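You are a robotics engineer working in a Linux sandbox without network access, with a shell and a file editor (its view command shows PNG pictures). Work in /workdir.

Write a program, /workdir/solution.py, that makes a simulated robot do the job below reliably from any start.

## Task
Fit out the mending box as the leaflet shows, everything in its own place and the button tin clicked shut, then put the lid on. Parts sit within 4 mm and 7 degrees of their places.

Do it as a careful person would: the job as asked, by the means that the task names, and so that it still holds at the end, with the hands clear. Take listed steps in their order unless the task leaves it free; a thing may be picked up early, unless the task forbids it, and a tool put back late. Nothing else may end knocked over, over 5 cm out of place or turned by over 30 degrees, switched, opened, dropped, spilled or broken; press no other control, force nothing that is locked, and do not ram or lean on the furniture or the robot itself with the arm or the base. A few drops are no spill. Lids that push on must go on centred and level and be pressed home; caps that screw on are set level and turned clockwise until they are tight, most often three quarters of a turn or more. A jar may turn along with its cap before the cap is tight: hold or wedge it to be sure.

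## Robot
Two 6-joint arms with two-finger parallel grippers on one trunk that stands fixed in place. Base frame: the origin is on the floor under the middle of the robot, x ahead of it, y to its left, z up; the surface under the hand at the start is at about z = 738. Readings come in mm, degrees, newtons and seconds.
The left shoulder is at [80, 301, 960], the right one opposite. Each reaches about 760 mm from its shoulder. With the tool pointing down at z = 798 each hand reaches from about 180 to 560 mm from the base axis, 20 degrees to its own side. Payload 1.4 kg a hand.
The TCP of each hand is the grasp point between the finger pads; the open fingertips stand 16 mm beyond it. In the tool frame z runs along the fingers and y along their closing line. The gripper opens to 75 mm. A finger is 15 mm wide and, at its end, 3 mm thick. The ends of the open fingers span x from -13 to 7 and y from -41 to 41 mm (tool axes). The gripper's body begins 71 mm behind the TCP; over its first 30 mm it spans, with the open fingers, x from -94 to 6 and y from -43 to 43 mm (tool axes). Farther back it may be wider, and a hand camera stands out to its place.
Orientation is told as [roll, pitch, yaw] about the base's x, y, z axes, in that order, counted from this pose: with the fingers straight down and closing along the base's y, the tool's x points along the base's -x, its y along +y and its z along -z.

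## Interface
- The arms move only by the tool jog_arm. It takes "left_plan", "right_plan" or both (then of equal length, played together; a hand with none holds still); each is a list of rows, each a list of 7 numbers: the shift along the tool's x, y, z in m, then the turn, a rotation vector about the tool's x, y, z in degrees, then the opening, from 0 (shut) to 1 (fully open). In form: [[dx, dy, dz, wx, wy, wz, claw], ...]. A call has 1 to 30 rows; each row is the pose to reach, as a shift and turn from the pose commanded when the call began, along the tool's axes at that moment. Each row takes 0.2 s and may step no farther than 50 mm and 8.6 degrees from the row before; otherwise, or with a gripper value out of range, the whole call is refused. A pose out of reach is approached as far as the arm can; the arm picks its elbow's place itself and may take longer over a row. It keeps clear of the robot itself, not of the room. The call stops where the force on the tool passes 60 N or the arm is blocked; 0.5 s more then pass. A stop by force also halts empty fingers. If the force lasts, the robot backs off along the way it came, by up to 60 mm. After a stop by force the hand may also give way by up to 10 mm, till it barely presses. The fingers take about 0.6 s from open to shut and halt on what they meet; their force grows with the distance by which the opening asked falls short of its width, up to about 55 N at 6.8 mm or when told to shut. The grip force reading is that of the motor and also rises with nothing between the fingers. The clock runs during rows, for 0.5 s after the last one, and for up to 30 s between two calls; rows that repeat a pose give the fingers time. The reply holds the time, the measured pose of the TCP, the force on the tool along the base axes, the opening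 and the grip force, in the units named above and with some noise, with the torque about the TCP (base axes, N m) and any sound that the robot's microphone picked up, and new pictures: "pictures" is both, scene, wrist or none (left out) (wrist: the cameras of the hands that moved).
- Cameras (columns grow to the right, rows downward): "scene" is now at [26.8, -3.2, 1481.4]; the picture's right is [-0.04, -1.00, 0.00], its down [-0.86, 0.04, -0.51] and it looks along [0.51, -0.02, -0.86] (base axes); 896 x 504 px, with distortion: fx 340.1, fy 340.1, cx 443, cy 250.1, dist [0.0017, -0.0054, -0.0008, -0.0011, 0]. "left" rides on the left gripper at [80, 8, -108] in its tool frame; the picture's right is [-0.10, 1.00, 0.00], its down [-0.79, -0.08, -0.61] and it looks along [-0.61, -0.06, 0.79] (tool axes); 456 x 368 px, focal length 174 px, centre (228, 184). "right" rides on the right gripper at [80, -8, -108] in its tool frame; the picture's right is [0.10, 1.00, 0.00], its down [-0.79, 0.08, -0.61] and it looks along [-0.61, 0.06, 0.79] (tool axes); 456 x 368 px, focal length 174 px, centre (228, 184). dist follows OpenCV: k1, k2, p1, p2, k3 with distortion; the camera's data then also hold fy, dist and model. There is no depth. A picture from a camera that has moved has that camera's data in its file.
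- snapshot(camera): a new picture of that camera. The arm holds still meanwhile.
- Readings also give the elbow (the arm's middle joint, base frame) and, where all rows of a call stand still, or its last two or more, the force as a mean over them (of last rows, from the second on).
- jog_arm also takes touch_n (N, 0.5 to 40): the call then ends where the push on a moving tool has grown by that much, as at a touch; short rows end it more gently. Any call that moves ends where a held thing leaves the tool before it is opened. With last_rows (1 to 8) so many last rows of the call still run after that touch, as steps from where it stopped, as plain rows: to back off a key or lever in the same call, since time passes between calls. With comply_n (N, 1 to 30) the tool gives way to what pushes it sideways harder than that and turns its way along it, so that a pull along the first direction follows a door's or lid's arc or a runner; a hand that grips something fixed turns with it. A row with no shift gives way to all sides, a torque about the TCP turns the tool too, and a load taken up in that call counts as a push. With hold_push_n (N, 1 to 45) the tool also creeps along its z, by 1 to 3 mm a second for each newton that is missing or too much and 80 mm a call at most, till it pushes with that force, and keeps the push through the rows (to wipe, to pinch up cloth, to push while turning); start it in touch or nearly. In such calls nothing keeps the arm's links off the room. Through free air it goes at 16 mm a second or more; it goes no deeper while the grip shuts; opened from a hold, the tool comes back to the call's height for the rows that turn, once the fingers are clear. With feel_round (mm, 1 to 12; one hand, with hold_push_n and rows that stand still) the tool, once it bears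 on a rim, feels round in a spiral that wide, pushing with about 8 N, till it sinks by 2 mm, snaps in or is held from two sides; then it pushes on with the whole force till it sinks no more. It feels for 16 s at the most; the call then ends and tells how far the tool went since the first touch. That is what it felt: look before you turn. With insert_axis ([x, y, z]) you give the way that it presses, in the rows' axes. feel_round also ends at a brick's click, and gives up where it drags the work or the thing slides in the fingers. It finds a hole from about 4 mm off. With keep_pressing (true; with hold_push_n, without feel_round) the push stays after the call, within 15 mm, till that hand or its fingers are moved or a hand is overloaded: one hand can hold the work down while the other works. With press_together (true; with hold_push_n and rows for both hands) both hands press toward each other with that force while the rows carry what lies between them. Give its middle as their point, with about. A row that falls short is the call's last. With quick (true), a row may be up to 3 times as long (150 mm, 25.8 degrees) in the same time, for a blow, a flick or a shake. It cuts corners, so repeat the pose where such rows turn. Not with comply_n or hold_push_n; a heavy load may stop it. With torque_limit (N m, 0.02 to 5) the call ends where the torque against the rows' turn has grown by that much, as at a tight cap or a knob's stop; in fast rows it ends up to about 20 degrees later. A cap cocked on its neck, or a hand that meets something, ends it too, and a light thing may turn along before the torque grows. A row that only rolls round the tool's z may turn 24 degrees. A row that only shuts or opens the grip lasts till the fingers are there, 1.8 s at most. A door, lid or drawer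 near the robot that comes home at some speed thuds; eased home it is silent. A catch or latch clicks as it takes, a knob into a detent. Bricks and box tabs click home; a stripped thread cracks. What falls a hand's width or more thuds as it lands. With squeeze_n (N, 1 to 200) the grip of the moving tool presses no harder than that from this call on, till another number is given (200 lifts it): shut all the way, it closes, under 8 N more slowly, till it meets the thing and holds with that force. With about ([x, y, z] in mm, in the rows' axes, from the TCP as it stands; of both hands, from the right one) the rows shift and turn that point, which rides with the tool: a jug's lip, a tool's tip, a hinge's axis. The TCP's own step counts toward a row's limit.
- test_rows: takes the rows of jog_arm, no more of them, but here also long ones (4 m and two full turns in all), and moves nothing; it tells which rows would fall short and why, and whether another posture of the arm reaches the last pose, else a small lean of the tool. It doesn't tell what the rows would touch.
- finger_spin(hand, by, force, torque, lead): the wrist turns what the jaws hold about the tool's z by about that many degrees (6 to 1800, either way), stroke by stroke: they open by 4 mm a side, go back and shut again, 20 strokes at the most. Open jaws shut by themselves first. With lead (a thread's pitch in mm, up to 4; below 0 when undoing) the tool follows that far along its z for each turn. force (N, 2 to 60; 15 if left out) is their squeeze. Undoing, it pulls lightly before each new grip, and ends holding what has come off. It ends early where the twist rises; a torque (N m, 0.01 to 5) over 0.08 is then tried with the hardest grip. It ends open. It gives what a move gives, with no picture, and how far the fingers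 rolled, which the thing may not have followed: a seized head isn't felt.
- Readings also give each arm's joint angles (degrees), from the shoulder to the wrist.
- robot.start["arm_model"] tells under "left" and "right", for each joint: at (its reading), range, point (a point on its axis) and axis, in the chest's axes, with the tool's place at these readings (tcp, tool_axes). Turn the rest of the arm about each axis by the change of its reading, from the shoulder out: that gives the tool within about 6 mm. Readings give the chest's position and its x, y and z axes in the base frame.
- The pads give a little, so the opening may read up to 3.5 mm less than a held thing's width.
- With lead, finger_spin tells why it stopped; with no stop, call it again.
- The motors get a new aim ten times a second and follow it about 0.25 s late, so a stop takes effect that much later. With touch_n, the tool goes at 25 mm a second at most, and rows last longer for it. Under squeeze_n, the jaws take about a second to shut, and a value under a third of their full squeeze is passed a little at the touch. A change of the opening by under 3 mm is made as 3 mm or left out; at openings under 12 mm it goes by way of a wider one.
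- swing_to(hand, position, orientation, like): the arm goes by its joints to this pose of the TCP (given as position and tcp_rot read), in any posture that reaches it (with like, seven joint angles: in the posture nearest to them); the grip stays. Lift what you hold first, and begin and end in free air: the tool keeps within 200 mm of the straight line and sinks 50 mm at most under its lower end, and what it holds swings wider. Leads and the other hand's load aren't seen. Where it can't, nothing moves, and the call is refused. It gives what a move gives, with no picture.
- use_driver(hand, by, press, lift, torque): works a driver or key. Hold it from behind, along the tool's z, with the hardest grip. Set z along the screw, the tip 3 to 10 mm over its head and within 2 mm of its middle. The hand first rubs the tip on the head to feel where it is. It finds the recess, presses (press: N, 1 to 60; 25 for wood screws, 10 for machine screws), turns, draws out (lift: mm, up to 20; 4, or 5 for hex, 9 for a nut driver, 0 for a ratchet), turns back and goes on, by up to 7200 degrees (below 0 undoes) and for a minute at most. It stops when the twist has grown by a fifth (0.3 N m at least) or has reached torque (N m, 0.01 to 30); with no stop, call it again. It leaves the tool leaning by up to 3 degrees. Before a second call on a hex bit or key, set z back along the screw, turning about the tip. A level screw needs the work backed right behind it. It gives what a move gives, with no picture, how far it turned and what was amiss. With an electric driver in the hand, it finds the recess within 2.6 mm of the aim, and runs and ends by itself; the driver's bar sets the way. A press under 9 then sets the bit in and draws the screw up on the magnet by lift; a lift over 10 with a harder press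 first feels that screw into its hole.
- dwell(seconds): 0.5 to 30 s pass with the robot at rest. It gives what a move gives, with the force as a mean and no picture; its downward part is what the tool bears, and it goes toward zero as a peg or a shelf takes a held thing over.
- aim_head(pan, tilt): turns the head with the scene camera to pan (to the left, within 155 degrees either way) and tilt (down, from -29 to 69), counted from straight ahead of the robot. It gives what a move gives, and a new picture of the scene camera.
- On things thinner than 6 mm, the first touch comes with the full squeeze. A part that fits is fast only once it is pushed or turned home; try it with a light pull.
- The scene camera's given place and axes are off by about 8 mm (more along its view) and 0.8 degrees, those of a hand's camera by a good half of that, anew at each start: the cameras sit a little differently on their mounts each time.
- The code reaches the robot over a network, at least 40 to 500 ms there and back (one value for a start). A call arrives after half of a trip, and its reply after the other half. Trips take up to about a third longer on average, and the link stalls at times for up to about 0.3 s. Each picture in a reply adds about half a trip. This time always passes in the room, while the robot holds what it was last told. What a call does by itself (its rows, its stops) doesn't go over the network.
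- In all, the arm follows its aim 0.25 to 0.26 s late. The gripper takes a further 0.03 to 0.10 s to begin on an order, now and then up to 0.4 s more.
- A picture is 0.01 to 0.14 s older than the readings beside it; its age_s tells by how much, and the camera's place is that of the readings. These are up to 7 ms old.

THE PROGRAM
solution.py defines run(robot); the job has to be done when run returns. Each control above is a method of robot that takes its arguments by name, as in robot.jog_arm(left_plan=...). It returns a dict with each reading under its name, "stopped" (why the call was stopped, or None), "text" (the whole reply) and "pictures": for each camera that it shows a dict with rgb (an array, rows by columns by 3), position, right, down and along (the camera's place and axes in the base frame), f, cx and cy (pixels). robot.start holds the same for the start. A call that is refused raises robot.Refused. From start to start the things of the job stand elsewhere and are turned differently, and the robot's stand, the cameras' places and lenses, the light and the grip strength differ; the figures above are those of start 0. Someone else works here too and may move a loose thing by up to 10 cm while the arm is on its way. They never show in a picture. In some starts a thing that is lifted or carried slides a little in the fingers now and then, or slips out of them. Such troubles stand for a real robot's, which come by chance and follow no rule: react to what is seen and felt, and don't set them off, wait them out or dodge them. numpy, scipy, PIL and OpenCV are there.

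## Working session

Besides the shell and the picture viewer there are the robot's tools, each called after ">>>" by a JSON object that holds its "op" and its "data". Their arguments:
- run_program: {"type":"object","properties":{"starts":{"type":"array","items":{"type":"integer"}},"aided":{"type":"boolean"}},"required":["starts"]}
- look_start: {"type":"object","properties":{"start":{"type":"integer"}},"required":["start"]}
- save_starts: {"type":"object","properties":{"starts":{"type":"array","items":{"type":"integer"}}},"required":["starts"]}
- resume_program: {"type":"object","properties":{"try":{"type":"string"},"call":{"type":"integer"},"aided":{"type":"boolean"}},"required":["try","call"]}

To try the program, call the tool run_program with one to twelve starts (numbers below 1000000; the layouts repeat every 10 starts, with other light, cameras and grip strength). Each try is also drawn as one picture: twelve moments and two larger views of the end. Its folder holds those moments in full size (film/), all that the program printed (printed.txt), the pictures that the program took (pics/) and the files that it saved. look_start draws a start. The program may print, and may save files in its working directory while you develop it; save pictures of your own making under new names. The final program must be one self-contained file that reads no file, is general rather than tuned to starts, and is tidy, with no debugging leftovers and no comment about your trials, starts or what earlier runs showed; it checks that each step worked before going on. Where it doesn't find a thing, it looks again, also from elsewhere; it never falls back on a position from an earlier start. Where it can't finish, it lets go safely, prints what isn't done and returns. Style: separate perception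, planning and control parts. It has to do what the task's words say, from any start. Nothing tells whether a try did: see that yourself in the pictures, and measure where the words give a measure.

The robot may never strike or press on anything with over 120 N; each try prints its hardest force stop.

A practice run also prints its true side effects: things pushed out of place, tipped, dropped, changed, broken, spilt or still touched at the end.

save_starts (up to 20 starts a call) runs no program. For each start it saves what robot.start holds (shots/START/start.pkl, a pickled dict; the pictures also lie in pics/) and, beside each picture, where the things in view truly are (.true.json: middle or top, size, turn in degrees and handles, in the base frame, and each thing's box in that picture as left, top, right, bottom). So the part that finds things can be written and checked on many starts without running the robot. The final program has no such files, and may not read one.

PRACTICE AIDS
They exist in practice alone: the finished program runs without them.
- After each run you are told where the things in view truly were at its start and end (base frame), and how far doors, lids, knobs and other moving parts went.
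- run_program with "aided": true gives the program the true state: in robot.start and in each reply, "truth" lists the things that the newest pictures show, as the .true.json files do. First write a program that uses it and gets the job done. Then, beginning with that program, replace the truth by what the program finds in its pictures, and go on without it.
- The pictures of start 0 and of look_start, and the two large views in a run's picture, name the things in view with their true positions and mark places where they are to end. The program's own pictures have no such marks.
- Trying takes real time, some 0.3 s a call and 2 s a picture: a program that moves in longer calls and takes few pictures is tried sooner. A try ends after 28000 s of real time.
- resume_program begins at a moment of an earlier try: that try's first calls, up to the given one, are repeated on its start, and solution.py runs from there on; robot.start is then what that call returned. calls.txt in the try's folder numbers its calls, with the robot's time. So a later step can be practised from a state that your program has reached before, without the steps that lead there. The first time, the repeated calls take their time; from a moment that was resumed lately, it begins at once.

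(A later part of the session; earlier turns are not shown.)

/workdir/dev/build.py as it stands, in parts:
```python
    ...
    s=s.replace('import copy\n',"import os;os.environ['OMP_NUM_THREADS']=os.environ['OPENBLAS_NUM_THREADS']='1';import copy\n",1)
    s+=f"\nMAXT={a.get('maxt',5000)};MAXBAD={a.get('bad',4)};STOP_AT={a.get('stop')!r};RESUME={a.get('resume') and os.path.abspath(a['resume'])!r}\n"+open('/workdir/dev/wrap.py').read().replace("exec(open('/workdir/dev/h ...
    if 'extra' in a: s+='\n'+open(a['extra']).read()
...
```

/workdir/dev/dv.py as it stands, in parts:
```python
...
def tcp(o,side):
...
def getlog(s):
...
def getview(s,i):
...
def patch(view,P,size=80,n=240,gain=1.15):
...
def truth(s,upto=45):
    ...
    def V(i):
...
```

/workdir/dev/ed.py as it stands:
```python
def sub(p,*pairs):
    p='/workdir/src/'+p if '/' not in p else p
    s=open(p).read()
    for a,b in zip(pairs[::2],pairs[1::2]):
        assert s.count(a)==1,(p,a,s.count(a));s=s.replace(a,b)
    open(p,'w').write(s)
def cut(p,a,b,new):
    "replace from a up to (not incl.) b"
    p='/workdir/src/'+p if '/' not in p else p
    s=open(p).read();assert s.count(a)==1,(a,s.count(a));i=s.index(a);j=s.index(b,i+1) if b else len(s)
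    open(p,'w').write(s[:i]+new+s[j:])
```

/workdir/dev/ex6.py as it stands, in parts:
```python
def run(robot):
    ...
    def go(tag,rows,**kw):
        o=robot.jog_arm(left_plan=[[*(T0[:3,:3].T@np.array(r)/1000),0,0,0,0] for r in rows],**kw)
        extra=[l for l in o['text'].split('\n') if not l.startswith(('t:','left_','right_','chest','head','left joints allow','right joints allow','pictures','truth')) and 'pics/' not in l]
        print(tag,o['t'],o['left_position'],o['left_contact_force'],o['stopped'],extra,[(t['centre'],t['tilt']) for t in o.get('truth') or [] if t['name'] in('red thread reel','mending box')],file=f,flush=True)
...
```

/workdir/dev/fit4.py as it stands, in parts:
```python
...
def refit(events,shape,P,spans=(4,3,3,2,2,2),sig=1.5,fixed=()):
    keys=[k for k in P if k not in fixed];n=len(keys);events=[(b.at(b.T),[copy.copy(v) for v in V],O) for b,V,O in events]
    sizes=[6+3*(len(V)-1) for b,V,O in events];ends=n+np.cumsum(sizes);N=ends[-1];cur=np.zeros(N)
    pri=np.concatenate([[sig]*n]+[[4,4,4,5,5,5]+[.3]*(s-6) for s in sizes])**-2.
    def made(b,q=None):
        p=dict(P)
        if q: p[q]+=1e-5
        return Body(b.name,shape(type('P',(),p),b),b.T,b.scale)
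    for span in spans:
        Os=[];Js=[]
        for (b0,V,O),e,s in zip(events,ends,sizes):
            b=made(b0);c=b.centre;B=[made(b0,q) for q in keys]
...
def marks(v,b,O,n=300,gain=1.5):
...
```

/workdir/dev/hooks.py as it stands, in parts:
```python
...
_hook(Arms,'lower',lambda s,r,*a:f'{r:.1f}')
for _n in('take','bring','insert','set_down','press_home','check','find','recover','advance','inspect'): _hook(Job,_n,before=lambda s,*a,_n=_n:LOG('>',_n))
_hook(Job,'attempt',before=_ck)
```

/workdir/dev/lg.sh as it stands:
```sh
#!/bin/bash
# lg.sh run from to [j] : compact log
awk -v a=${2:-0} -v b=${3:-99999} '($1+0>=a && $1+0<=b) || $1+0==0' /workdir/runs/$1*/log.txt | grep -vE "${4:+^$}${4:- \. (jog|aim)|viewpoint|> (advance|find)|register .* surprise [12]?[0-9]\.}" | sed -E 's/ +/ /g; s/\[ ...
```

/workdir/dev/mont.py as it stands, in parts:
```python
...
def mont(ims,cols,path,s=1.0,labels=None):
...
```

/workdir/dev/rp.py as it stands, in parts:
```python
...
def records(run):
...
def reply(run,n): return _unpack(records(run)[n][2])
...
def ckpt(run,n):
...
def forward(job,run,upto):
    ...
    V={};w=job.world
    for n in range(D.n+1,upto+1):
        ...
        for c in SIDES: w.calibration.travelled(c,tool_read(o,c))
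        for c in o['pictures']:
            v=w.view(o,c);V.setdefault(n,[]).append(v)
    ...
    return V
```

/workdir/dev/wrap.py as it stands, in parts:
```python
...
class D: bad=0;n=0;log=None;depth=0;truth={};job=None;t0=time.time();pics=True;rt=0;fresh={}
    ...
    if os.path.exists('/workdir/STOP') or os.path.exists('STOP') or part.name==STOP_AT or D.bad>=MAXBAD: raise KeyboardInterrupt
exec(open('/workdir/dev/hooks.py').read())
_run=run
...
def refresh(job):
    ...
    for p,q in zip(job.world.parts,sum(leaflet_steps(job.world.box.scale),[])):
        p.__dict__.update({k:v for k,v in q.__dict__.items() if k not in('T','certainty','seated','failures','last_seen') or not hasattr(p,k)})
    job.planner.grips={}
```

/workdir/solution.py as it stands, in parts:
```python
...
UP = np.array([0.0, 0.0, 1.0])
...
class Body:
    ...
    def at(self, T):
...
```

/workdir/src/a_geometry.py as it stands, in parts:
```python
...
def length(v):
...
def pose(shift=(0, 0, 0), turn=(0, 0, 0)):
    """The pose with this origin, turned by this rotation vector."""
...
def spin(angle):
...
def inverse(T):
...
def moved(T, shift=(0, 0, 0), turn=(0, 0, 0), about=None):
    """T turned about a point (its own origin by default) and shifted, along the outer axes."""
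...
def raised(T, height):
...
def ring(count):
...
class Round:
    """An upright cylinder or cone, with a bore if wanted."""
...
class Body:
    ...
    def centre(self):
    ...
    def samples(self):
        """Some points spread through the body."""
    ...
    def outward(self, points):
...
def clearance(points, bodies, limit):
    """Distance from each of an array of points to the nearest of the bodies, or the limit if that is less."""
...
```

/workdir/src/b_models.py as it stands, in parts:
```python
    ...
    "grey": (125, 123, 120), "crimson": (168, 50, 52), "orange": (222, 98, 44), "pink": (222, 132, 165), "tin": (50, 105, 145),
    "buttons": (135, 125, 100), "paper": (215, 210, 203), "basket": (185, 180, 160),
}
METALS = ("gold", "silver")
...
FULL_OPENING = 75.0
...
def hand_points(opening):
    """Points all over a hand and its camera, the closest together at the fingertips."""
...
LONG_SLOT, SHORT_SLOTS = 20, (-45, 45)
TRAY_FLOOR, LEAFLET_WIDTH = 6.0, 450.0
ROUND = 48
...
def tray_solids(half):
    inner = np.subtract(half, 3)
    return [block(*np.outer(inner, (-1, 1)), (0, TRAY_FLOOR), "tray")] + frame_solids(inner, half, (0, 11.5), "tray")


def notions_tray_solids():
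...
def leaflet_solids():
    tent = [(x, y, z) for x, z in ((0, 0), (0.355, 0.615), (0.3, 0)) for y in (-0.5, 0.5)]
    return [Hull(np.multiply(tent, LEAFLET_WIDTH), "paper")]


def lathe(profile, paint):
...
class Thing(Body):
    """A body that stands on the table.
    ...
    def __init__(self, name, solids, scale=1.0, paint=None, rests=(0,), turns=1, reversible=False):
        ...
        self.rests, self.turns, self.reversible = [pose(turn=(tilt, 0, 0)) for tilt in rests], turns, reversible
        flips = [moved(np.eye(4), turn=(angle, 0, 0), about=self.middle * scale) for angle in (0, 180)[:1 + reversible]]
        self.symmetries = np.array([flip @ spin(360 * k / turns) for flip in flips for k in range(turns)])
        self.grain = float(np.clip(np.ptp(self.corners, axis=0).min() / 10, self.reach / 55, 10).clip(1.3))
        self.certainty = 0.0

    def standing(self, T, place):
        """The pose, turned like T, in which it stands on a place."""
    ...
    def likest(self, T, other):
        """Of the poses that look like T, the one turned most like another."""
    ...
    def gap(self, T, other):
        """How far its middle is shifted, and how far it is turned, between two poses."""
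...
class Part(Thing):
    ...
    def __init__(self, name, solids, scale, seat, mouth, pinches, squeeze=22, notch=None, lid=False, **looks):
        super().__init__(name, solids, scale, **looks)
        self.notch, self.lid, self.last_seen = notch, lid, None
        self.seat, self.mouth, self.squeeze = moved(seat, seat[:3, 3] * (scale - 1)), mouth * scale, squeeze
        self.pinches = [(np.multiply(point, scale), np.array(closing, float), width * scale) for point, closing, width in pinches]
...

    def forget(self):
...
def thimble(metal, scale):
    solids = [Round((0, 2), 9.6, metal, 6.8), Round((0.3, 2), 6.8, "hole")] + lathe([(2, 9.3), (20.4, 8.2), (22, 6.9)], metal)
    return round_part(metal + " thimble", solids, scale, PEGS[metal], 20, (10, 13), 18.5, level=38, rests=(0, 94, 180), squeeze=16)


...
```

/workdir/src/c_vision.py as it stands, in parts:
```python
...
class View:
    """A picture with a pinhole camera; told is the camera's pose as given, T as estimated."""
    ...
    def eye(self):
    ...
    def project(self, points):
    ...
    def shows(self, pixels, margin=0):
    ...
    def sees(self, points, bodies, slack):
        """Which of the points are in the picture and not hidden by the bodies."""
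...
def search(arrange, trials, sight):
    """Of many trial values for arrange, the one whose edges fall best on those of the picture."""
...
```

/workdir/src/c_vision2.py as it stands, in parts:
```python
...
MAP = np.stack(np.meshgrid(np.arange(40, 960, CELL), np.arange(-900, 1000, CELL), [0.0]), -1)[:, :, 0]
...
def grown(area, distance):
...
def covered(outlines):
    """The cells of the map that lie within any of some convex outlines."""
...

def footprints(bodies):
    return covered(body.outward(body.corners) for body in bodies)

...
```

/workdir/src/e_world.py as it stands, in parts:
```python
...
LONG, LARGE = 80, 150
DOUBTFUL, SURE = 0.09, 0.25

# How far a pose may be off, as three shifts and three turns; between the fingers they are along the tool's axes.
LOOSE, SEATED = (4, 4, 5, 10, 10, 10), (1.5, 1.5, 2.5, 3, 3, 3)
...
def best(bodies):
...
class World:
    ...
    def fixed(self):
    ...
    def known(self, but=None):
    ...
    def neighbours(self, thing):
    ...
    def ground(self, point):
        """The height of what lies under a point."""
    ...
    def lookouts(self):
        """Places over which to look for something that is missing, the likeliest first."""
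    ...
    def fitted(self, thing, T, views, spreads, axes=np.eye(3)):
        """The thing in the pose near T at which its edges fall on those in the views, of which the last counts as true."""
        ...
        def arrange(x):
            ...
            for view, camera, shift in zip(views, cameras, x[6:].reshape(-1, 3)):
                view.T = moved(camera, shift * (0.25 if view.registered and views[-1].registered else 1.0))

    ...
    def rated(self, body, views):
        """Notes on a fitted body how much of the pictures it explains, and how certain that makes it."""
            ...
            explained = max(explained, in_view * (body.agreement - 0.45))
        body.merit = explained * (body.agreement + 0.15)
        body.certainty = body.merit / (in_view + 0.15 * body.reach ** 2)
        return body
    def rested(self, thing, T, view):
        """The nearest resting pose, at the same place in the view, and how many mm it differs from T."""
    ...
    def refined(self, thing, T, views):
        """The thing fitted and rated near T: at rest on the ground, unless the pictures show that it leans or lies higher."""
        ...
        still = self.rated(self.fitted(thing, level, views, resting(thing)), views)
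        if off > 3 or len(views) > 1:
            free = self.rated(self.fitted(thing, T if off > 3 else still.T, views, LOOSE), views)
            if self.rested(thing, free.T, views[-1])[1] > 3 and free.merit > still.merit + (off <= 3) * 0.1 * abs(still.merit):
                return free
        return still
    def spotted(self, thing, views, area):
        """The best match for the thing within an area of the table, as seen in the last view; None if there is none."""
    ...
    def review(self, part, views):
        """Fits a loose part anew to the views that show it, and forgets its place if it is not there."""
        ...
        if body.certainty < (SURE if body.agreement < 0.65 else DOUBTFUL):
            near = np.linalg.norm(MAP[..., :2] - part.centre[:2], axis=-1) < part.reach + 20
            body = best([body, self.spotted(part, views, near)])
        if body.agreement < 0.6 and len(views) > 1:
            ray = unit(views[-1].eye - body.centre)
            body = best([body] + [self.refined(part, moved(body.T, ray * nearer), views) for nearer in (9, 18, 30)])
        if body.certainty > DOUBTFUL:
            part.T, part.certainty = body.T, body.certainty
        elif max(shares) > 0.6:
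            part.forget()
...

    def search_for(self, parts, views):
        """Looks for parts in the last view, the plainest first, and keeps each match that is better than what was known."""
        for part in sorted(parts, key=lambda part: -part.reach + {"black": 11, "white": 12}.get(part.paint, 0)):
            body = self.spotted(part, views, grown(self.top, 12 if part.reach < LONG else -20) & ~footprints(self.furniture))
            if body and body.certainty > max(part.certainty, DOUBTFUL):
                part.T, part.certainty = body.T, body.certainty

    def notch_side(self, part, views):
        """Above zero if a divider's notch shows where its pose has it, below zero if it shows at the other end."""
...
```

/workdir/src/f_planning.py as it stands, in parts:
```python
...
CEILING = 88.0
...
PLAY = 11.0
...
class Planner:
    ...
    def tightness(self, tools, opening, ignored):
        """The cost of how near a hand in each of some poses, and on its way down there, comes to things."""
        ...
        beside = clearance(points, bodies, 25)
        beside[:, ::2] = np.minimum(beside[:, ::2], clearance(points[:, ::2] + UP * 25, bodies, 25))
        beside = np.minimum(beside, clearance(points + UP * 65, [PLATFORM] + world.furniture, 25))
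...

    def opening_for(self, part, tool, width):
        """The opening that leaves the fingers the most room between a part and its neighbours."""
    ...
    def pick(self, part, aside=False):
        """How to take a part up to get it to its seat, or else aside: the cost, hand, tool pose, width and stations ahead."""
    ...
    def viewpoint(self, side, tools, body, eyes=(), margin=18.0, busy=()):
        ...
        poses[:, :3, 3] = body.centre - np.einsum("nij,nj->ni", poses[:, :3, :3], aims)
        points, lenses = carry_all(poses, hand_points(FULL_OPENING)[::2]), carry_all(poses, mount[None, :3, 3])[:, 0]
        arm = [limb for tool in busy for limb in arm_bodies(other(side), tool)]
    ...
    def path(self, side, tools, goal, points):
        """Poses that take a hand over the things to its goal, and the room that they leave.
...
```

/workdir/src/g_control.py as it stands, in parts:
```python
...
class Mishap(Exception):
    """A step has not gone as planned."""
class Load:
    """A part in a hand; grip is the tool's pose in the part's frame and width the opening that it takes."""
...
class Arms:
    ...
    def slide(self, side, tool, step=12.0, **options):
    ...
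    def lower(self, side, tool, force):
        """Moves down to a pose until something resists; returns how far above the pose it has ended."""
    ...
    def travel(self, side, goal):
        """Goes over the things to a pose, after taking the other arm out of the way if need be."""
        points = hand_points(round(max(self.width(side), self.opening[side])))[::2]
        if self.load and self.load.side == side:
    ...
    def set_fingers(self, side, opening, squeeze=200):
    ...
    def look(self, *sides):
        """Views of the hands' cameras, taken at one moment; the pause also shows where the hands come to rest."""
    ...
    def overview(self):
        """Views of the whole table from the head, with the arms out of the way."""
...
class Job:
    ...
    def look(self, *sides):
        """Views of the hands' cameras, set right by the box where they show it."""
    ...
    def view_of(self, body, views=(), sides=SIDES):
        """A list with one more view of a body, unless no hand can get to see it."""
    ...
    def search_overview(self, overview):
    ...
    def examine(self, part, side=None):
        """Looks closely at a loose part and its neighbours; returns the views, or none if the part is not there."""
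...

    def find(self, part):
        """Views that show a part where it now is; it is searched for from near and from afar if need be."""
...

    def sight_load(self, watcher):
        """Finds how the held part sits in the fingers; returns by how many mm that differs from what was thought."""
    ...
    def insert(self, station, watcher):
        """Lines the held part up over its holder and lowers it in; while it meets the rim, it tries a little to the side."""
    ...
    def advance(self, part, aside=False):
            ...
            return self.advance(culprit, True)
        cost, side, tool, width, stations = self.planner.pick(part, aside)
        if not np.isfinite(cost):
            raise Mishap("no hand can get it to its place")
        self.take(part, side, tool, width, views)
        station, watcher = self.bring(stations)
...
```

```bash
cd /workdir && sed -i 's/\[\.3\]\*(s-6)/[globals().get("VS",.3)]*(s-6)/' dev/fit4.py && cat > /tmp/a.py <<'E'
exec(open('/workdir/dev/rp.py').read());exec(open('/workdir/dev/fit4.py').read())
D.log=open('/dev/null','w');VS=2
job=ckpt('015',377);w=job.world;V=forward(job,'015',458)
def P_(n,name): return [p for p in ckpt('015',n).world.parts if p.name==name][0]
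g=P_(387,'gold thimble');s=P_(458,'silver thimble');O=w.fixed()+[p for p in ckpt('015',458).world.known() if 'thimble' not in p.name]
g1=g.at(g.T)
for T in (g.T,moved(g.T,turn=UP*180,about=g.centre)):
    b=w.refined(g,T,[V[n][-1] for n in(397,399,401)]);print(b.agreement,b.certainty)
    if b.agreement>getattr(g1,'agreement',0): g1=b
g2=w.refined(g,P_(416,'gold thimble').T,[V[n][-1] for n in(418,421)])
E=[(g1,[V[n][-1] for n in(383,385,387,397,399,404,401)],O),(g2,[V[n][-1] for n in(418,424,427,421)],O),(s,[V[n][-1] for n in(379,381,389,391,450,452,455)],O),(P_(458,'gold thimble'),V[443]+V[447],O)]
def shape(p,b):
    m=b.paint
    return [Round((0,p.h0),p.r0,m,p.bore),Round((p.h0,p.h1),(p.r1,p.r2),m),Round((0.3,p.h0),p.bore,'hole'),Round((p.h1,p.h2),(p.r2,p.r3),m)]
P=dict(h0=2,r0=9.6,bore=7.2,r1=9.2,r2=8,h1=20.4,h2=22,r3=5)
E2=refit(E,shape,P,fixed=('r3',))
pickle.dump([(b.T,b.name) for b,_,_ in E2],open('/tmp/th.pkl','wb'))
mont([marks(v,b,O,230,1.6) for b,VV,O in E2 for v in VV],7,'/workdir/v/m.png')
E
python /tmp/a.py
```

```text
0.7321428571428571 0.4430139246412304
0.6165413533834586 0.36994321558875565
4 1056 inl 0.512 {'h0': 2.0, 'r0': 9.6, 'bore': 7.2, 'r1': 9.2, 'r2': 8.0, 'h1': 20.4, 'h2': 22.0, 'r3': 5}
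3 1038 inl 0.568 {'h0': 1.46, 'r0': 9.64, 'bore': 7.38, 'r1': 9.41, 'r2': 7.56, 'h1': 20.33, 'h2': 22.02, 'r3': 5}
3 1004 inl 0.579 {'h0': 1.4, 'r0': 9.78, 'bore': 7.47, 'r1': 9.47, 'r2': 7.65, 'h1': 20.23, 'h2': 22.14, 'r3': 5}
2 1071 inl 0.57 {'h0': 1.42, 'r0': 9.71, 'bore': 7.43, 'r1': 9.37, 'r2': 7.67, 'h1': 20.12, 'h2': 22.05, 'r3': 5}
2 1081 inl 0.56 {'h0': 1.42, 'r0': 9.75, 'bore': 7.43, 'r1': 9.38, 'r2': 7.66, 'h1': 20.09, 'h2': 22.0, 'r3': 5}
2 1078 inl 0.565 {'h0': 1.41, 'r0': 9.77, 'bore': 7.45, 'r1': 9.41, 'r2': 7.63, 'h1': 20.11, 'h2': 22.04, 'r3': 5}
```

View /workdir/v/m.png

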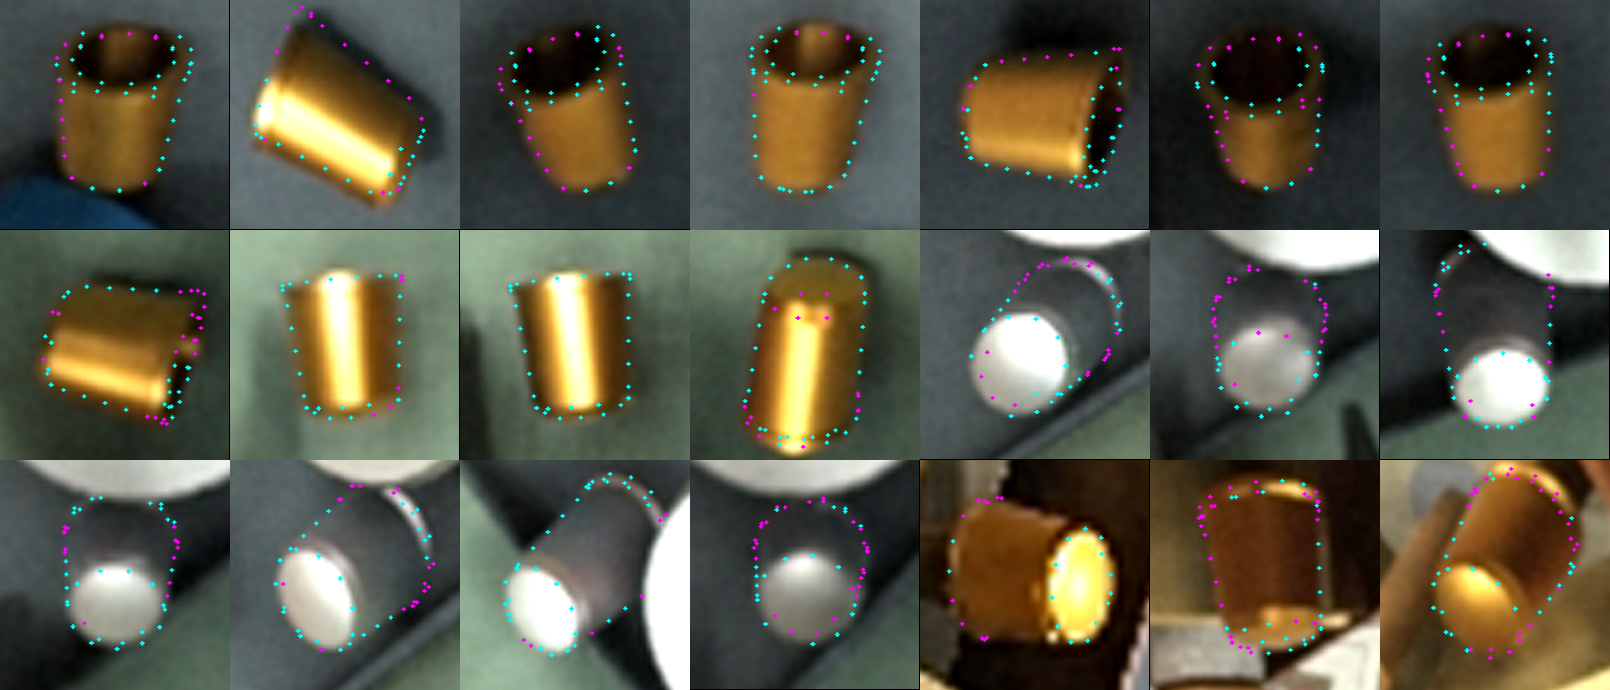

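```bash
cd /workdir && cat > /tmp/a.py <<'E'
exec(open('/workdir/dev/rp.py').read())
D.log=open('/dev/null','w');ims=[];lab=[]
for s in range(10):
    L=[t for i in range(39,45) for t in getlog(s)[i]['truth']]
    for name in('silver thimble','gold thimble'):
        t=[t for t in L if t['name']==name]
        if not t or (name[0]=='g' and s not in(2,7)): continue
        c=np.array(t[0]['centre']);vs=sorted([v for v in (getview(s,i) for i in range(39,45)) if v.shows(v.project(c),15) and v.sees(c[None],v.hand,5)[0]],key=lambda v:length(v.eye-c))[:2]+[getview(s,3)]
        for v in vs: ims.append(patch(v,c,50,130,1.0).rgb.astype(np.uint8));lab.append(f"{s} {t[0]['tilt']}")
mont(ims,12,'/workdir/v/m.png',labels=lab)
E
python /tmp/a.py
```

```text
(no output)
```

View /workdir/v/m.png

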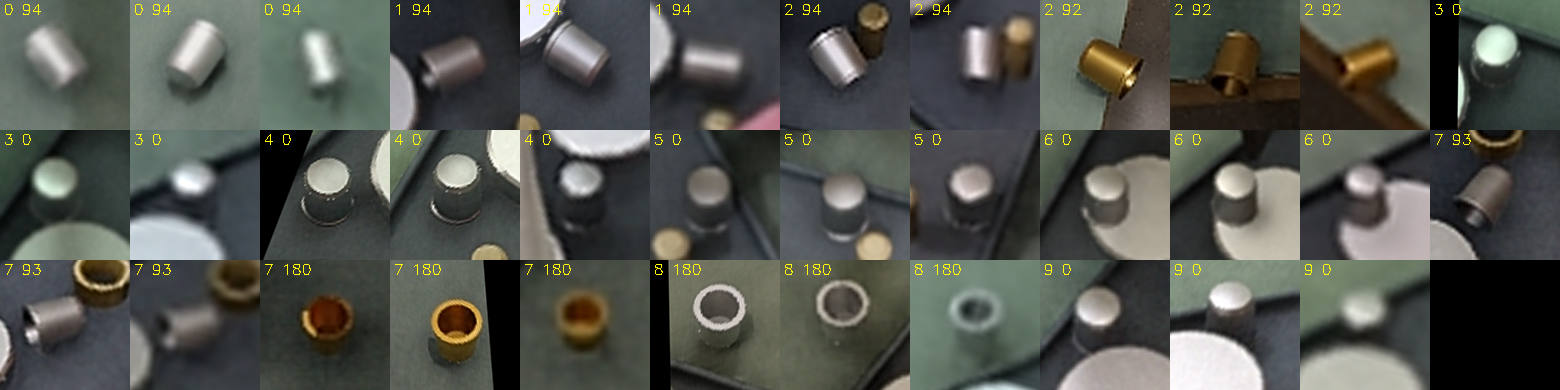

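```bash
cd /workdir && ls shots | tr '\n' ' '; cat dev/stat.py | head -30
```

```text
0 1 10 11 12 13 14 15 16 17 18 19 2 20 21 23 24 25 26 27 28 29 3 30 31 32 33 34 35 36 37 38 39 4 5 6 7 8 9 import json,glob,numpy as np
R={}
for f in glob.glob('/workdir/shots/*/pics/*.true.json'):
    s=int(f.split('/')[3]);L=json.load(open(f));L=L if isinstance(L,list) else L.get('things',L)
    for t in L: R.setdefault(s,{})[t['name']]=t
for s in sorted(R,key=lambda s:(s%10,s)):
    T=R[s];b=T['mending box'];z=b['foot_top_z'][0];o=[]
    for n,t in T.items():
        if 'div' in n or 'mending' in n or 'centre' not in t: continue
        r=np.hypot(t['centre'][0]-60,t['centre'][1]-300)
        if r>690 or abs(t.get('tilt',0))>3 or t['centre'][0]<215: o.append(f"{n.split()[0][:3]}{n.split()[-1][0].upper()} r{r:.0f}"+(f" t{t['tilt']}" if t.get('tilt') else '')+(f" x{t['centre'][0]:.0f}" if t['centre'][0]<215 else ''))
    print(s,[int(x) for x in b['centre'][:2]],int(b['yaw']),int(z),int(b['size'][0]),'|',', '.join(o))
```

```bash
cd /workdir && cat > /tmp/a.py <<'E'
import json,glob,numpy as np,collections
R={}
for f in glob.glob('/workdir/shots/*/pics/*.true.json'):
    s=int(f.split('/')[3]);L=json.load(open(f));L=L if isinstance(L,list) else L.get('things',L)
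    for t in L: R.setdefault(t['name'],{})[s]=t
for n,T in R.items():
    c=collections.defaultdict(list)
    for s,t in T.items():
        if t.get('tilt',0)>14: c[t['tilt']].append(s)
    sz=np.mean([np.array(t['size'])*290/R['mending box'][s]['size'][0] for s,t in T.items() if 'size' in t],0).round(1)
    print(n,len(T),sz,dict(c))
E
python /tmp/a.py
```

```text
mending box 39 [290.  189.9  58.1] {}
long divider 39 [269.   4.  42.] {}
short divider 39 [169.1   4.   42. ] {}
mending box lid 39 [290.  189.9  65. ] {}
white thread reel 39 [26.1 26.1 51.9] {90: [2, 30, 32, 12], 63: [0]}
yellow thread reel 39 [26.1 26.1 51.9] {}
red thread reel 39 [26.1 26.1 51.9] {}
green thread reel 39 [26.1 26.1 51.9] {}
blue thread reel 39 [26.1 26.1 51.9] {}
black thread reel 39 [26.1 26.1 51.9] {90: [17, 27, 7, 37]}
gold thimble 39 [19.8 18.8 22.1] {93: [3, 23, 33, 35, 30, 20, 10, 32, 37, 12], 94: [39, 5, 17, 27, 9, 25, 13, 14, 19, 29, 24, 0, 15, 4, 34], 92: [2], 180: [7]}
silver thimble 39 [19.8 18.8 22.1] {180: [8], 94: [17, 27, 2, 30, 0, 31, 10, 32, 12, 38, 1], 93: [21, 11, 7, 20, 18, 37]}
green needle case 39 [15.9 15.9 63.1] {90: [0, 20]}
purple needle case 39 [15.9 15.9 63.1] {112: [30], 110: [0], 113: [20], 109: [10]}
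pin cushion 39 [52.5 52.5 54.5] {}
```

```bash
cd /workdir && cat > /tmp/a.py <<'E'
exec(open('/workdir/dev/dv.py').read())
R={}
for s in range(10):
    T=truth(s,60)
    for n in('button tin','button tin lid','darning mushroom','tape measure','mending box leaflet','divider tray'):
        if n in T: R.setdefault(n,[]).append((s,T[n]['tilt'],np.array(T[n]['size'])*290/T['mending box']['size'][0]))
for n,L in R.items(): print(n,[(s,t) for s,t,_ in L],np.mean([x[2] for x in L],0),np.std([x[2] for x in L],0))
E
python /tmp/a.py
```

```text
button tin [(3, 0)] [44.54 44.54 45.53] [0. 0. 0.]
tape measure [(3, 0)] [50.48 17.82 50.48] [0. 0. 0.]
```

```bash
cd /workdir && cat > /tmp/a.py <<'E'
exec(open('/workdir/dev/rp.py').read())
print(truth(3,60)['button tin']['centre'])
ims=[];lab=[]
for run in ('007','008','009','010','011','012','013','014'):
    R=records(run);k=0
    for n in sorted(R):
        if not R[n][2]['pictures']: continue
        o=reply(run,n)
        for c,p in o['pictures'].items():
            v=View(p,c);P=np.array([547,295,772.])
            if v.shows(v.project(P),30) and (c=='scene' or length(v.eye-P)<330) and n>k+9:
                k=n;ims.append(patch(v,P,170,130,1.2).rgb.astype(np.uint8));lab.append(f'{run} {n}')
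mont(ims,12,'/workdir/v/m.png',labels=lab)
E
python /tmp/a.py
```

```text
[507.0, 280.0, 772.0]Traceback (most recent call last):
  File "/tmp/a.py", line 5, in <module>
    R=records(run);k=0
  File "<string>", line 9, in records
FileNotFoundError: [Errno 2] No such file or directory: '/workdir/runs/011_start3/rec.pkl'
```

View /workdir/v/m.png

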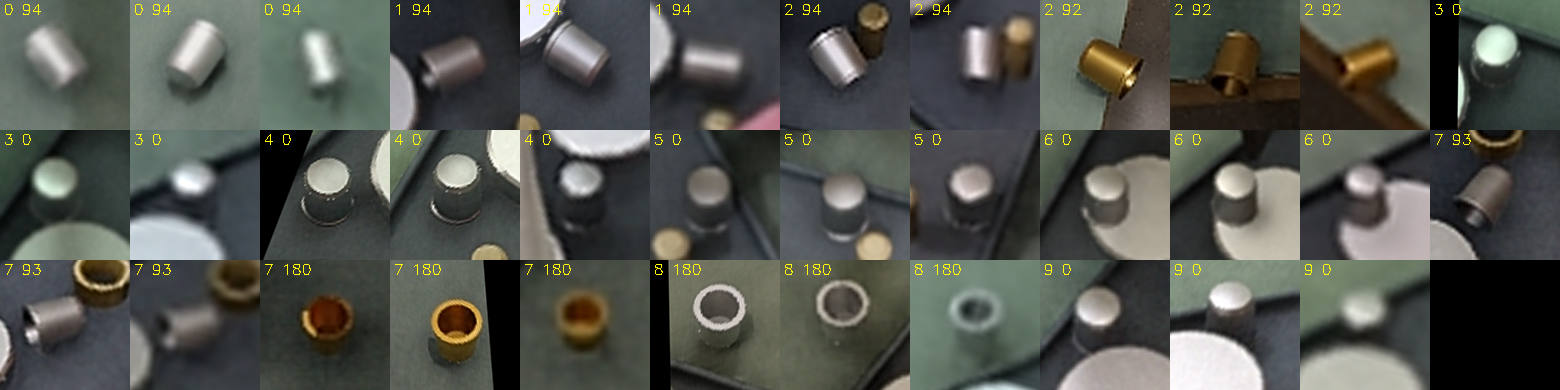

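```bash
cd /workdir && sed -i "s/'011',//; s/n>k+9/n>k+(3 if n>360 else 14)/; s/'014')/'014','015')/" /tmp/a.py && python /tmp/a.py
```

```text
[507.0, 280.0, 772.0]Traceback (most recent call last):
  File "/tmp/a.py", line 5, in <module>
    R=records(run);k=0
  File "<string>", line 9, in records
FileNotFoundError: [Errno 2] No such file or directory: '/workdir/runs/012_start3/rec.pkl'
```

View /workdir/v/m.png

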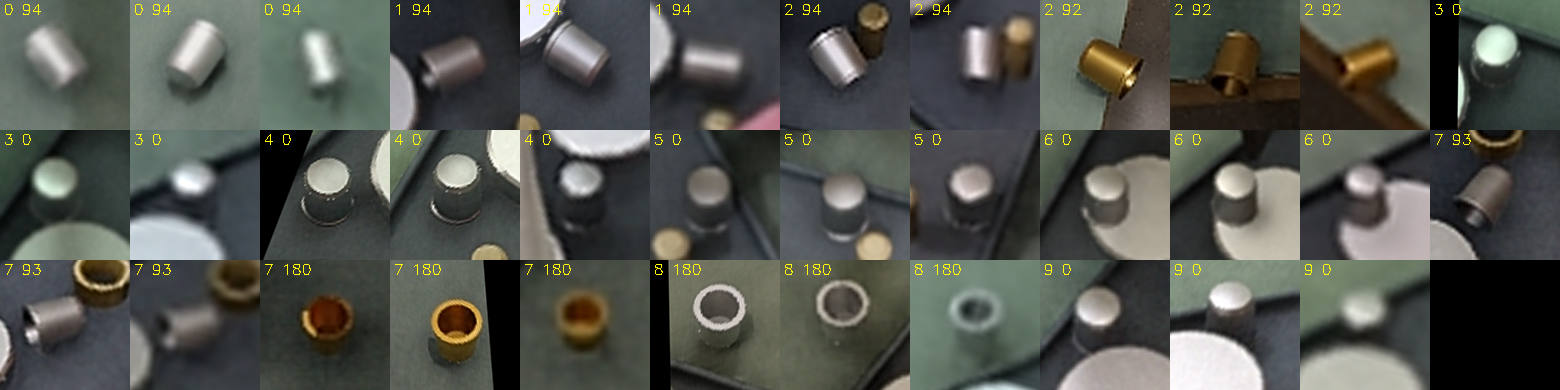

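```bash
cd /workdir && sed -i "s/'012',//" /tmp/a.py && python /tmp/a.py && echo ok
```

```text
[507.0, 280.0, 772.0]
ok
```

View /workdir/v/m.png

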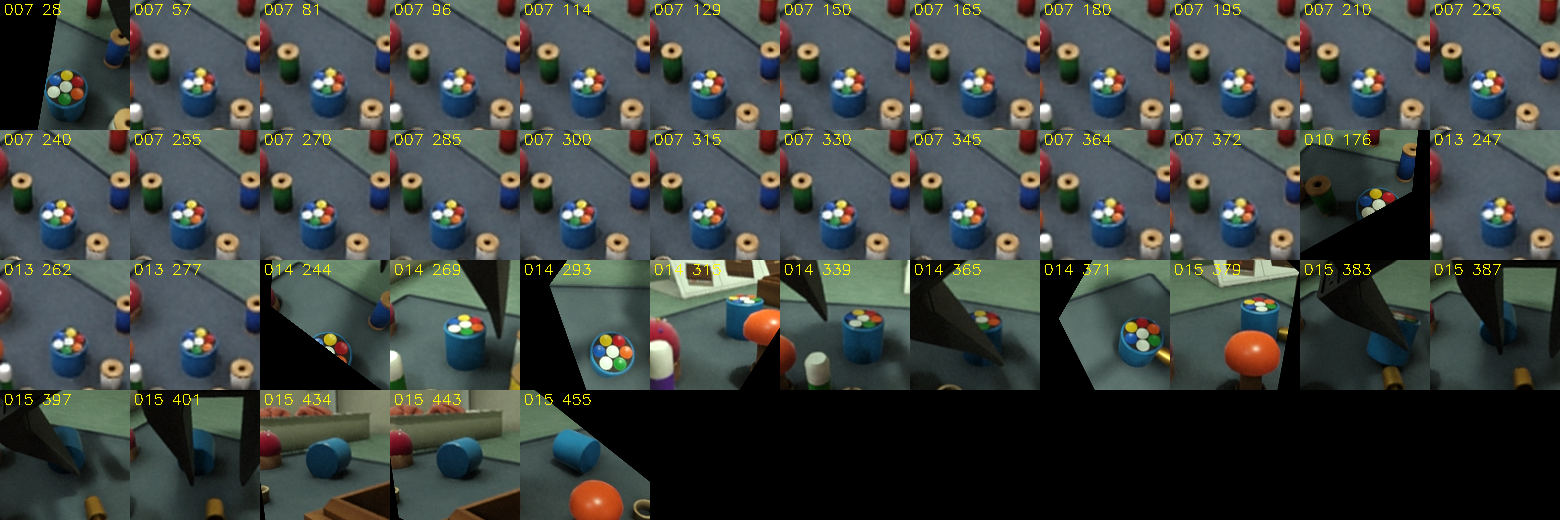

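```bash
cd /workdir && grep -E "^ *38[0-5] " runs/015_start3/log.txt | grep -E "jog|viewp" | cut -c1-220; cat > /tmp/a.py <<'E'
exec(open('/workdir/dev/rp.py').read())
R=records('015');T0=tcp(reply('015',381),'left')
P=np.array([(T0@pose(np.array(r[:3])*1000,r[3:6]))[:3,3] for r in R[382][1]['left_plan']]);print(P.round().tolist())
for n in (379,381,383,385): print(n,[(t['centre'],t['tilt']) for t in reply('015',n)['truth'] if t['name'] in('button tin','gold thimble')])
mont([reply(r,n)['pictures']['left']['rgb'] for r,n in(('014',371),('015',383),('015',385))],3,'/workdir/v/m.png')
E
python /tmp/a.py
```

```text
 380   932s     . jog l 12  [430.7, 470.4, 808.9] F [-1.6, 0.0, 0.8] w 27.0 
 381   933s     . jog l 1 {'pictures': 'wrist'} [430.7, 470.3, 809.1] F [-0.3, -0.2, -0.2] w 27.0 
 381   933s     viewpoint left cost 1.5 [490. 228. 826.] tilt 34 [0.0s]
 382   936s     . jog l 11  [486.2, 224.3, 827.6] F [-0.2, 0.5, 3.2] w 74.6 
 383   937s     . jog l 1 {'pictures': 'wrist'} [486.2, 224.2, 827.7] F [1.2, -0.2, 1.5] w 74.8 
 383   937s     viewpoint left cost 2.6 [534. 306. 838.] tilt 42 [0.0s]
 384   941s     . jog l 15  [534.8, 305.5, 841.2] F [-1.3, -0.7, 0.2] w 74.8 
 385   942s     . jog l 1 {'pictures': 'wrist'} [534.8, 305.5, 841.3] F [-1.3, 0.2, 1.0] w 74.8 
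[[430.0, 470.0, 826.0], [430.0, 470.0, 844.0], [445.0, 445.0, 841.0], [458.0, 420.0, 839.0], [469.0, 393.0, 837.0], [478.0, 366.0, 835.0], [485.0, 338.0, 833.0], [489.0, 310.0, 832.0], [491.0, 282.0, 830.0], [491.0, 253.0, 828.0], [489.0, 225.0, 830.0]]
379 [([478.0, 260.0, 758.0], 94), ([507.0, 280.0, 772.0], 0)]
381 [([478.0, 260.0, 758.0], 94), ([507.0, 280.0, 772.0], 0)]
383 [([474.0, 258.0, 758.0], 93), ([512.0, 260.0, 779.0], 24)]
385 [([474.0, 258.0, 758.0], 93), ([547.0, 294.0, 772.0], 90)]
```

View /workdir/v/m.png

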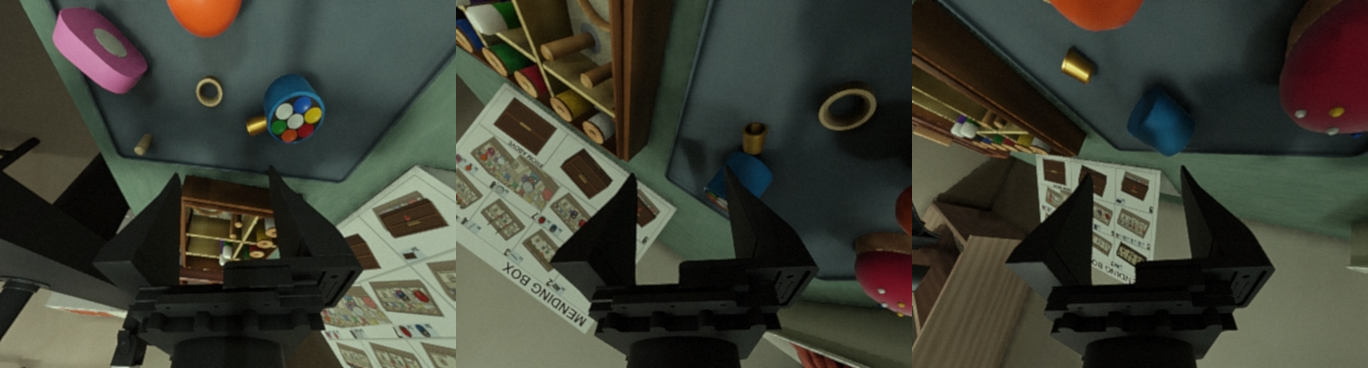

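```bash
cd /workdir && grep -n '\[::2\]\|::2\]' src/*.py | cut -c1-170 && python - <<'E'
import sys;sys.path.insert(0,'dev')
from ed import *
for f in ('src/f_planning.py','src/g_control.py'):
    s=open(f).read().replace('hand_points(FULL_OPENING)[::2]','hand_points(FULL_OPENING)').replace('self.opening[side])))[::2]','self.opening[side])))').replace('[:, ::2]','[:, ::3]');open(f,'w').write(s)
sub('src/b_models.py','''    solids = [Round((0, 2), 9.6, metal, 6.8), Round((0.3, 2), 6.8, "hole")] + lathe([(2, 9.3), (20.4, 8.2), (22, 6.9)], metal)
''','''    solids = [Round((0, 1.6), 9.8, metal, 7.45), Round((0.3, 1.6), 7.45, "dull " + metal)] + lathe([(1.6, 9.4), (20.1, 7.7), (22, 4.5)], metal)
''','level=38, rests','level=38.8, rests',
'"basket": (185, 180, 160),\n','"basket": (185, 180, 160), "dull gold": (92, 52, 16),\n    "dull silver": (90, 88, 86),\n',
'(0, 11.5), "tray")','(0, 12.5), "tray")',
'6.0, 450.0','6.0, 430.0','(0.355, 0.615), (0.3, 0)','(0.365, 0.63), (0.3, 0)')
sub('src/e_world.py','DOUBTFUL, SURE = 0.09, 0.25\n','DOUBTFUL, SURE = 0.09, 0.25\nASKEW = 4.5\n',
'else 1.0))','else 1.5))',
'''        if off > 3 or len(views) > 1:
            free = self.rated(self.fitted(thing, T if off > 3 else still.T, views, LOOSE), views)
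            if self.rested(thing, free.T, views[-1])[1] > 3 and free.merit > still.merit + (off <= 3) * 0.1 * abs(still.merit):
''','''        if off > ASKEW or len(views) > 1:
            free = self.rated(self.fitted(thing, T if off > ASKEW else still.T, views, LOOSE), views)
            if self.rested(thing, free.T, views[-1])[1] > ASKEW and free.merit > still.merit + (off <= ASKEW) * 0.1 * abs(still.merit):
''',
'''        body.merit = explained * (body.agreement + 0.15)
''','''        solid = self.furniture + [part for part in self.neighbours(body) if part.certainty > SURE]
        if clearance(body.samples(), solid, 5).min() < -1:
            explained = min(explained, 0.4 * explained)
        body.merit = explained * (body.agreement + 0.15)
''',
'''        if body.certainty > DOUBTFUL:
            part.T, part.certainty = body.T, body.certainty
        elif max(shares)''','''        if part.turns == ROUND and not part.reversible and self.rested(part, body.T @ part.flip, views[-1])[1] < ASKEW:
            body = best([body, self.refined(part, body.T @ part.flip, views)])
        if body.certainty > DOUBTFUL:
            part.T, part.certainty = body.T, body.certainty
        elif max(shares)''',
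'''    def search_for(self, parts, views):
        """Looks for parts in the last view, the plainest first, and keeps each match that is better than what was known."""
        for part in sorted(parts, key=lambda part: -part.reach + {"black": 11, "white": 12}.get(part.paint, 0)):
            body = self.spotted(part, views, grown(self.top, 12 if part.reach < LONG else -20) & ~footprints(self.furniture))
''','''    def search_for(self, parts, views):
        """Looks for parts in the last view, the plainest first, and keeps each match that is better than what was known."""
        for part in sorted(parts, key=lambda part: -part.reach + {"black": 11, "white": 12}.get(part.paint, 0)):
            area = grown(self.top, 12 if part.reach < LONG else -20) & ~footprints(self.furniture) & ~round_about(part.examined, 22)
            body = self.spotted(part, views, area)
            if body and any(length(body.centre - place) < 12 for place in part.examined):
                continue
''',
'''            near = np.linalg.norm(MAP[..., :2] - part.centre[:2], axis=-1) < part.reach + 20
            body = best([body, self.spotted(part, views, near)])
''','''            body = best([body, self.spotted(part, views, round_about([part.centre], part.reach + 20))])
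''')
sub('src/c_vision2.py','''def footprints(bodies):''','''def round_about(places, radius):
    return covered(place + radius * ring(16) for place in places)


def footprints(bodies):''')
sub('src/b_models.py','''        flips = [moved(np.eye(4), turn=(angle, 0, 0), about=self.middle * scale) for angle in (0, 180)[:1 + reversible]]
        self.symmetries = np.array([flip @ spin(360 * k / turns) for flip in flips for k in range(turns)])
''','''        self.flip = moved(np.eye(4), turn=(180, 0, 0), about=self.middle * scale)
        self.symmetries = np.array([way @ spin(360 * k / turns) for way in (np.eye(4), self.flip)[:1 + reversible] for k in range(turns)])
''','''        self.notch, self.lid, self.last_seen = notch, lid, None
''','''        self.notch, self.lid, self.last_seen, self.examined, self.letdowns = notch, lid, None, [], []
''')
cut('src/g_control.py','    def find(self, part):','    def sight_load','''    def search(self, part, place):
        """Looks for the missing parts with a hand over a place, or with the head if there is no place."""
        world = self.world
        if place is None:
            return self.search_overview(self.arms.overview())
        for view in self.view_of(part.at(part.standing(np.eye(4), (*place[:2], world.ground(place))))):
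            world.search_for([missing for missing in world.parts if missing.T is None], [view])

    def find(self, part):
        """Views that show a part where it now is. The longer it has to be searched for, the less is asked of a match."""
        places = [part.last_seen] * (part.last_seen is not None) + [None, *self.world.lookouts(), None]
        credit, part.examined = 0.0, []
        for count, place in enumerate(places):
            if part.T is not None:
                guess, views = part.centre, self.examine(part)
                part.examined.append(part.centre if views else guess)
                doubts = sum(length(part.examined[-1] - letdown) < 20 for letdown in part.letdowns)
                if views and part.certainty * 0.75 ** doubts > credit:
                    credit, match = part.certainty * 0.75 ** doubts, (part.T, part.certainty, views)
            if credit > 0.8 * SURE * (1 - count / 12) or credit and count == len(places) - 1:
                break
            part.forget()
            self.search(part, place)
        part.examined = []
        if not credit:
            raise Mishap("it was not found")
        part.T, part.certainty, views = match
        return views

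    # ---- handling

    def hover(self, part, aside, views):
        """Plans a grip and takes a hand over it, again if the view from there shows that the plan does not hold."""
        world, arms, planner = self.world, self.arms, self.planner
        for _ in range(3):
            cost, side, tool, width, stations = planner.pick(part, aside)
            if not np.isfinite(cost):
                raise Mishap("no hand can get it to its place")
            planned, risk = part.T, planner.risk(part, tool, width)
            arms.opening[side] = planner.opening_for(part, tool, width)
            arms.travel(side, raised(tool, max(45, part.outward(part.corners)[:, 2].max() + 40 - tool[2, 3])))
            if not world.review(part, views[-2:] + self.look(side)):
                raise Mishap("it is no longer where it was")
            tool = part.likest(part.T, planned) @ inverse(planned) @ tool
            shift, turn = part.gap(part.T, planned)
            if shift < 8 and turn < 20 and planner.risk(part, tool, width) < 1.5 * risk + 3:
                return side, tool, width, stations
        raise Mishap("it keeps moving")

    def take(self, part, side, tool, width, views):
        """Picks a part up with a planned grip, which is aimed anew once the fingers are round it."""
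        world, arms = self.world, self.arms
        planned, grip = part.T, inverse(part.T) @ tool
        leeway = max(14 - min(length(point - grip[:3, 3]) for point, _, _ in part.pinches), 4)
        arms.slide(side, raised(tool, arms.tool(side)[2, 3] - tool[2, 3] - 8))
        short = arms.lower(side, tool, 5)
        if short > leeway:
            raise Mishap("the fingers met something")
        world.review(part, views[-1:] + self.look(side))
        if part.T is None or part.gap(part.T, planned)[0] > 8 or part.gap(part.T, planned)[1] > 20:
            raise Mishap("it is no longer where it was")
        tool = raised(part.likest(part.T, planned) @ grip, (short + 1) * (short > 2))
        arms.lower(side, tool, 5)
        arms.set_fingers(side, 0, part.squeeze)
        if not width - 4.5 < arms.width(side) < width + 3 or arms.width(side) < 0.4:
            arms.set_fingers(side, arms.width(side) + PLAY + width * (arms.width(side) < width))
            raise Mishap("the fingers did not close on it as they should")
        arms.load = Load(side, part, inverse(part.likest(part.T, planned)) @ arms.tool(side), arms.width(side))
        part.seated, part.letdowns = False, []
        arms.slide(side, raised(tool, max(world.table + CEILING - part.foot, 20)), 10.0)

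''')
sub('src/g_control.py','''        cost, side, tool, width, stations = self.planner.pick(part, aside)
        if not np.isfinite(cost):
            raise Mishap("no hand can get it to its place")
        self.take(''','''        part.letdowns.append(part.centre)
        side, tool, width, stations = self.hover(part, aside, views)
        self.take(''')
sub('src/f_planning.py','''    def opening_for(''','''    def risk(self, part, tool, width):
        return self.tightness(tool[None], round(width + PLAY / 2), (part,))[0]

    def opening_for(''')
sub('dev/hooks.py',"('take',","('hover','take',")
sub('dev/wrap.py',"'failures','last_seen')","'failures','last_seen','letdowns')")
E
sed -i 's/> (advance|find)/> (advance|find|hover|take|bring|insert|check|recover)/' dev/lg.sh; grep -n "def sight_load" -B3 src/g_control.py | head
```

```text
src/f_planning.py:93:        beside[:, ::2] = np.minimum(beside[:, ::2], clearance(points[:, ::2] + UP * 25, bodies, 25))
src/f_planning.py:211:        points, lenses = carry_all(poses, hand_points(FULL_OPENING)[::2]), carry_all(poses, mount[None, :3, 3])[:, 0]
src/f_planning.py:229:            side, tools, option[1], hand_points(FULL_OPENING)[::2])[1] > 18), (np.inf, None))
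src/g_control.py:93:        points = hand_points(round(max(self.width(side), self.opening[side])))[::2]
src/g_control.py:112:            self.follow(side, self.planner.path(side, self.tools(), goal, hand_points(FULL_OPENING)[::2])[0][1:], 45.0)
284-        part.seated, part.letdowns = False, []
285-        arms.slide(side, raised(tool, max(world.table + CEILING - part.foot, 20)), 10.0)
286-
287:    def sight_load(self, watcher):
```

```bash
cd /workdir && python - <<'E'
import sys;sys.path.insert(0,'dev')
from ed import *
sub('src/g_control.py','for count, place in enumerate(places):','for count in range(len(places) + 1):',
'if credit > 0.8 * SURE * (1 - count / 12) or credit and count == len(places) - 1:','if credit > 0.8 * SURE * max(1 - count / 12, 0) or count == len(places):','self.search(part, place)\n        part.ex','self.search(part, places[count])\n        part.ex')
E
cat > /tmp/ex_a.py <<'E'
_r0=refresh
def refresh(job):
    _r0(job);t=job.world.trays[0];job.world.trays[0]=Thing(t.name,notions_tray_solids(),t.scale).at(t.T)
E
python dev/build.py resume=runs/014_start3/ck377.pkl extra=/tmp/ex_a.py bad=4 maxt=1500
```

```text
2370 lines
```

>>> {"op": "resume_program", "data": {"try": "014_start3", "call": 377, "aided": true}}

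```text
start 3: the program ran to its end; ended at 1901 s after 453 calls; force stops 0; side effects: none; picture: runs/016_start3/film.png
truly, at the start (base frame, mm): mending box middle [407.0, 14.0, 772.0], turned -109.0 degrees; long divider middle [347.0, -236.0, 770.0], turned -16.0 degrees; short divider middle [319.0, -171.0, 770.0], turned -16.0 degrees; short divider middle [398.0, -222.0, 770.0], turned -16.0 degrees; mending box lid middle [315.0, -347.0, 781.0], turned -16.0 degrees; white thread reel middle [489.0, 215.0, 775.0], turned -105.0 degrees; yellow thread reel middle [439.0, 221.0, 775.0], turned -150.0 degrees; red thread reel middle [688.0, 293.0, 769.0], turned 36.0 degrees; green thread reel middle [524.0, 346.0, 775.0], turned -105.0 degrees; blue thread reel middle [591.0, 238.0, 775.0], turned 166.0 degrees; black thread reel middle [788.0, 337.0, 769.0], turned 4.0 degrees; gold thimble middle [382.0, 233.0, 758.0], turned 164.0 degrees; silver thimble middle [428.0, 469.0, 760.0], turned 7.0 degrees; green needle case middle [427.0, 325.0, 781.0], turned 15.0 degrees; purple needle case middle [490.0, 456.0, 781.0], turned -76.0 degrees; pin cushion middle [541.0, 411.0, 776.0], turned -105.0 degrees
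truly, at the end (base frame, mm): mending box middle [408.0, 14.0, 772.0], turned -109.0 degrees; long divider middle [427.0, 8.0, 774.0], turned 71.0 degrees; short divider middle [423.0, 57.0, 774.0], turned -19.0 degrees; short divider middle [393.0, -29.0, 774.0], turned -19.0 degrees; mending box lid middle [315.0, -347.0, 781.0], turned -16.0 degrees; white thread reel middle [495.0, 102.0, 779.0], turned -139.0 degrees; yellow thread reel middle [481.0, 62.0, 779.0], turned 116.0 degrees; red thread reel middle [466.0, 16.0, 779.0], turned -51.0 degrees; green thread reel middle [451.0, -23.0, 779.0], turned 63.0 degrees; blue thread reel middle [436.0, -70.0, 779.0], turned 63.0 degrees; black thread reel middle [421.0, -110.0, 779.0], turned 31.0 degrees; gold thimble middle [440.0, 119.0, 794.0], turned -89.0 degrees; silver thimble middle [429.0, 83.0, 794.0], turned -51.0 degrees; green needle case middle [411.0, 34.0, 785.0], turned 101.0 degrees; purple needle case middle [398.0, -4.0, 785.0], turned -56.0 degrees; pin cushion middle [388.0, 118.0, 781.0], turned -131.0 degrees
 body.centre, [view.T for view in views]
                      ^^^^^^^^^^^
  File "solution.py", line 218, in centre
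    return self.outward(self.middle)
           ~~~~~~~~~~~~^^^^^^^^^^^^^
  File "solution.py", line 229, in outward
    return carry(self.T, np.asarray(points, float) * self.scale)
  File "solution.py", line 54, in carry
    return np.asarray(points, float) @ T[:3, :3].T + T[:3, 3]
                                       ~^^^^^^^^
TypeError: 'NoneType' object is not subscriptable
```

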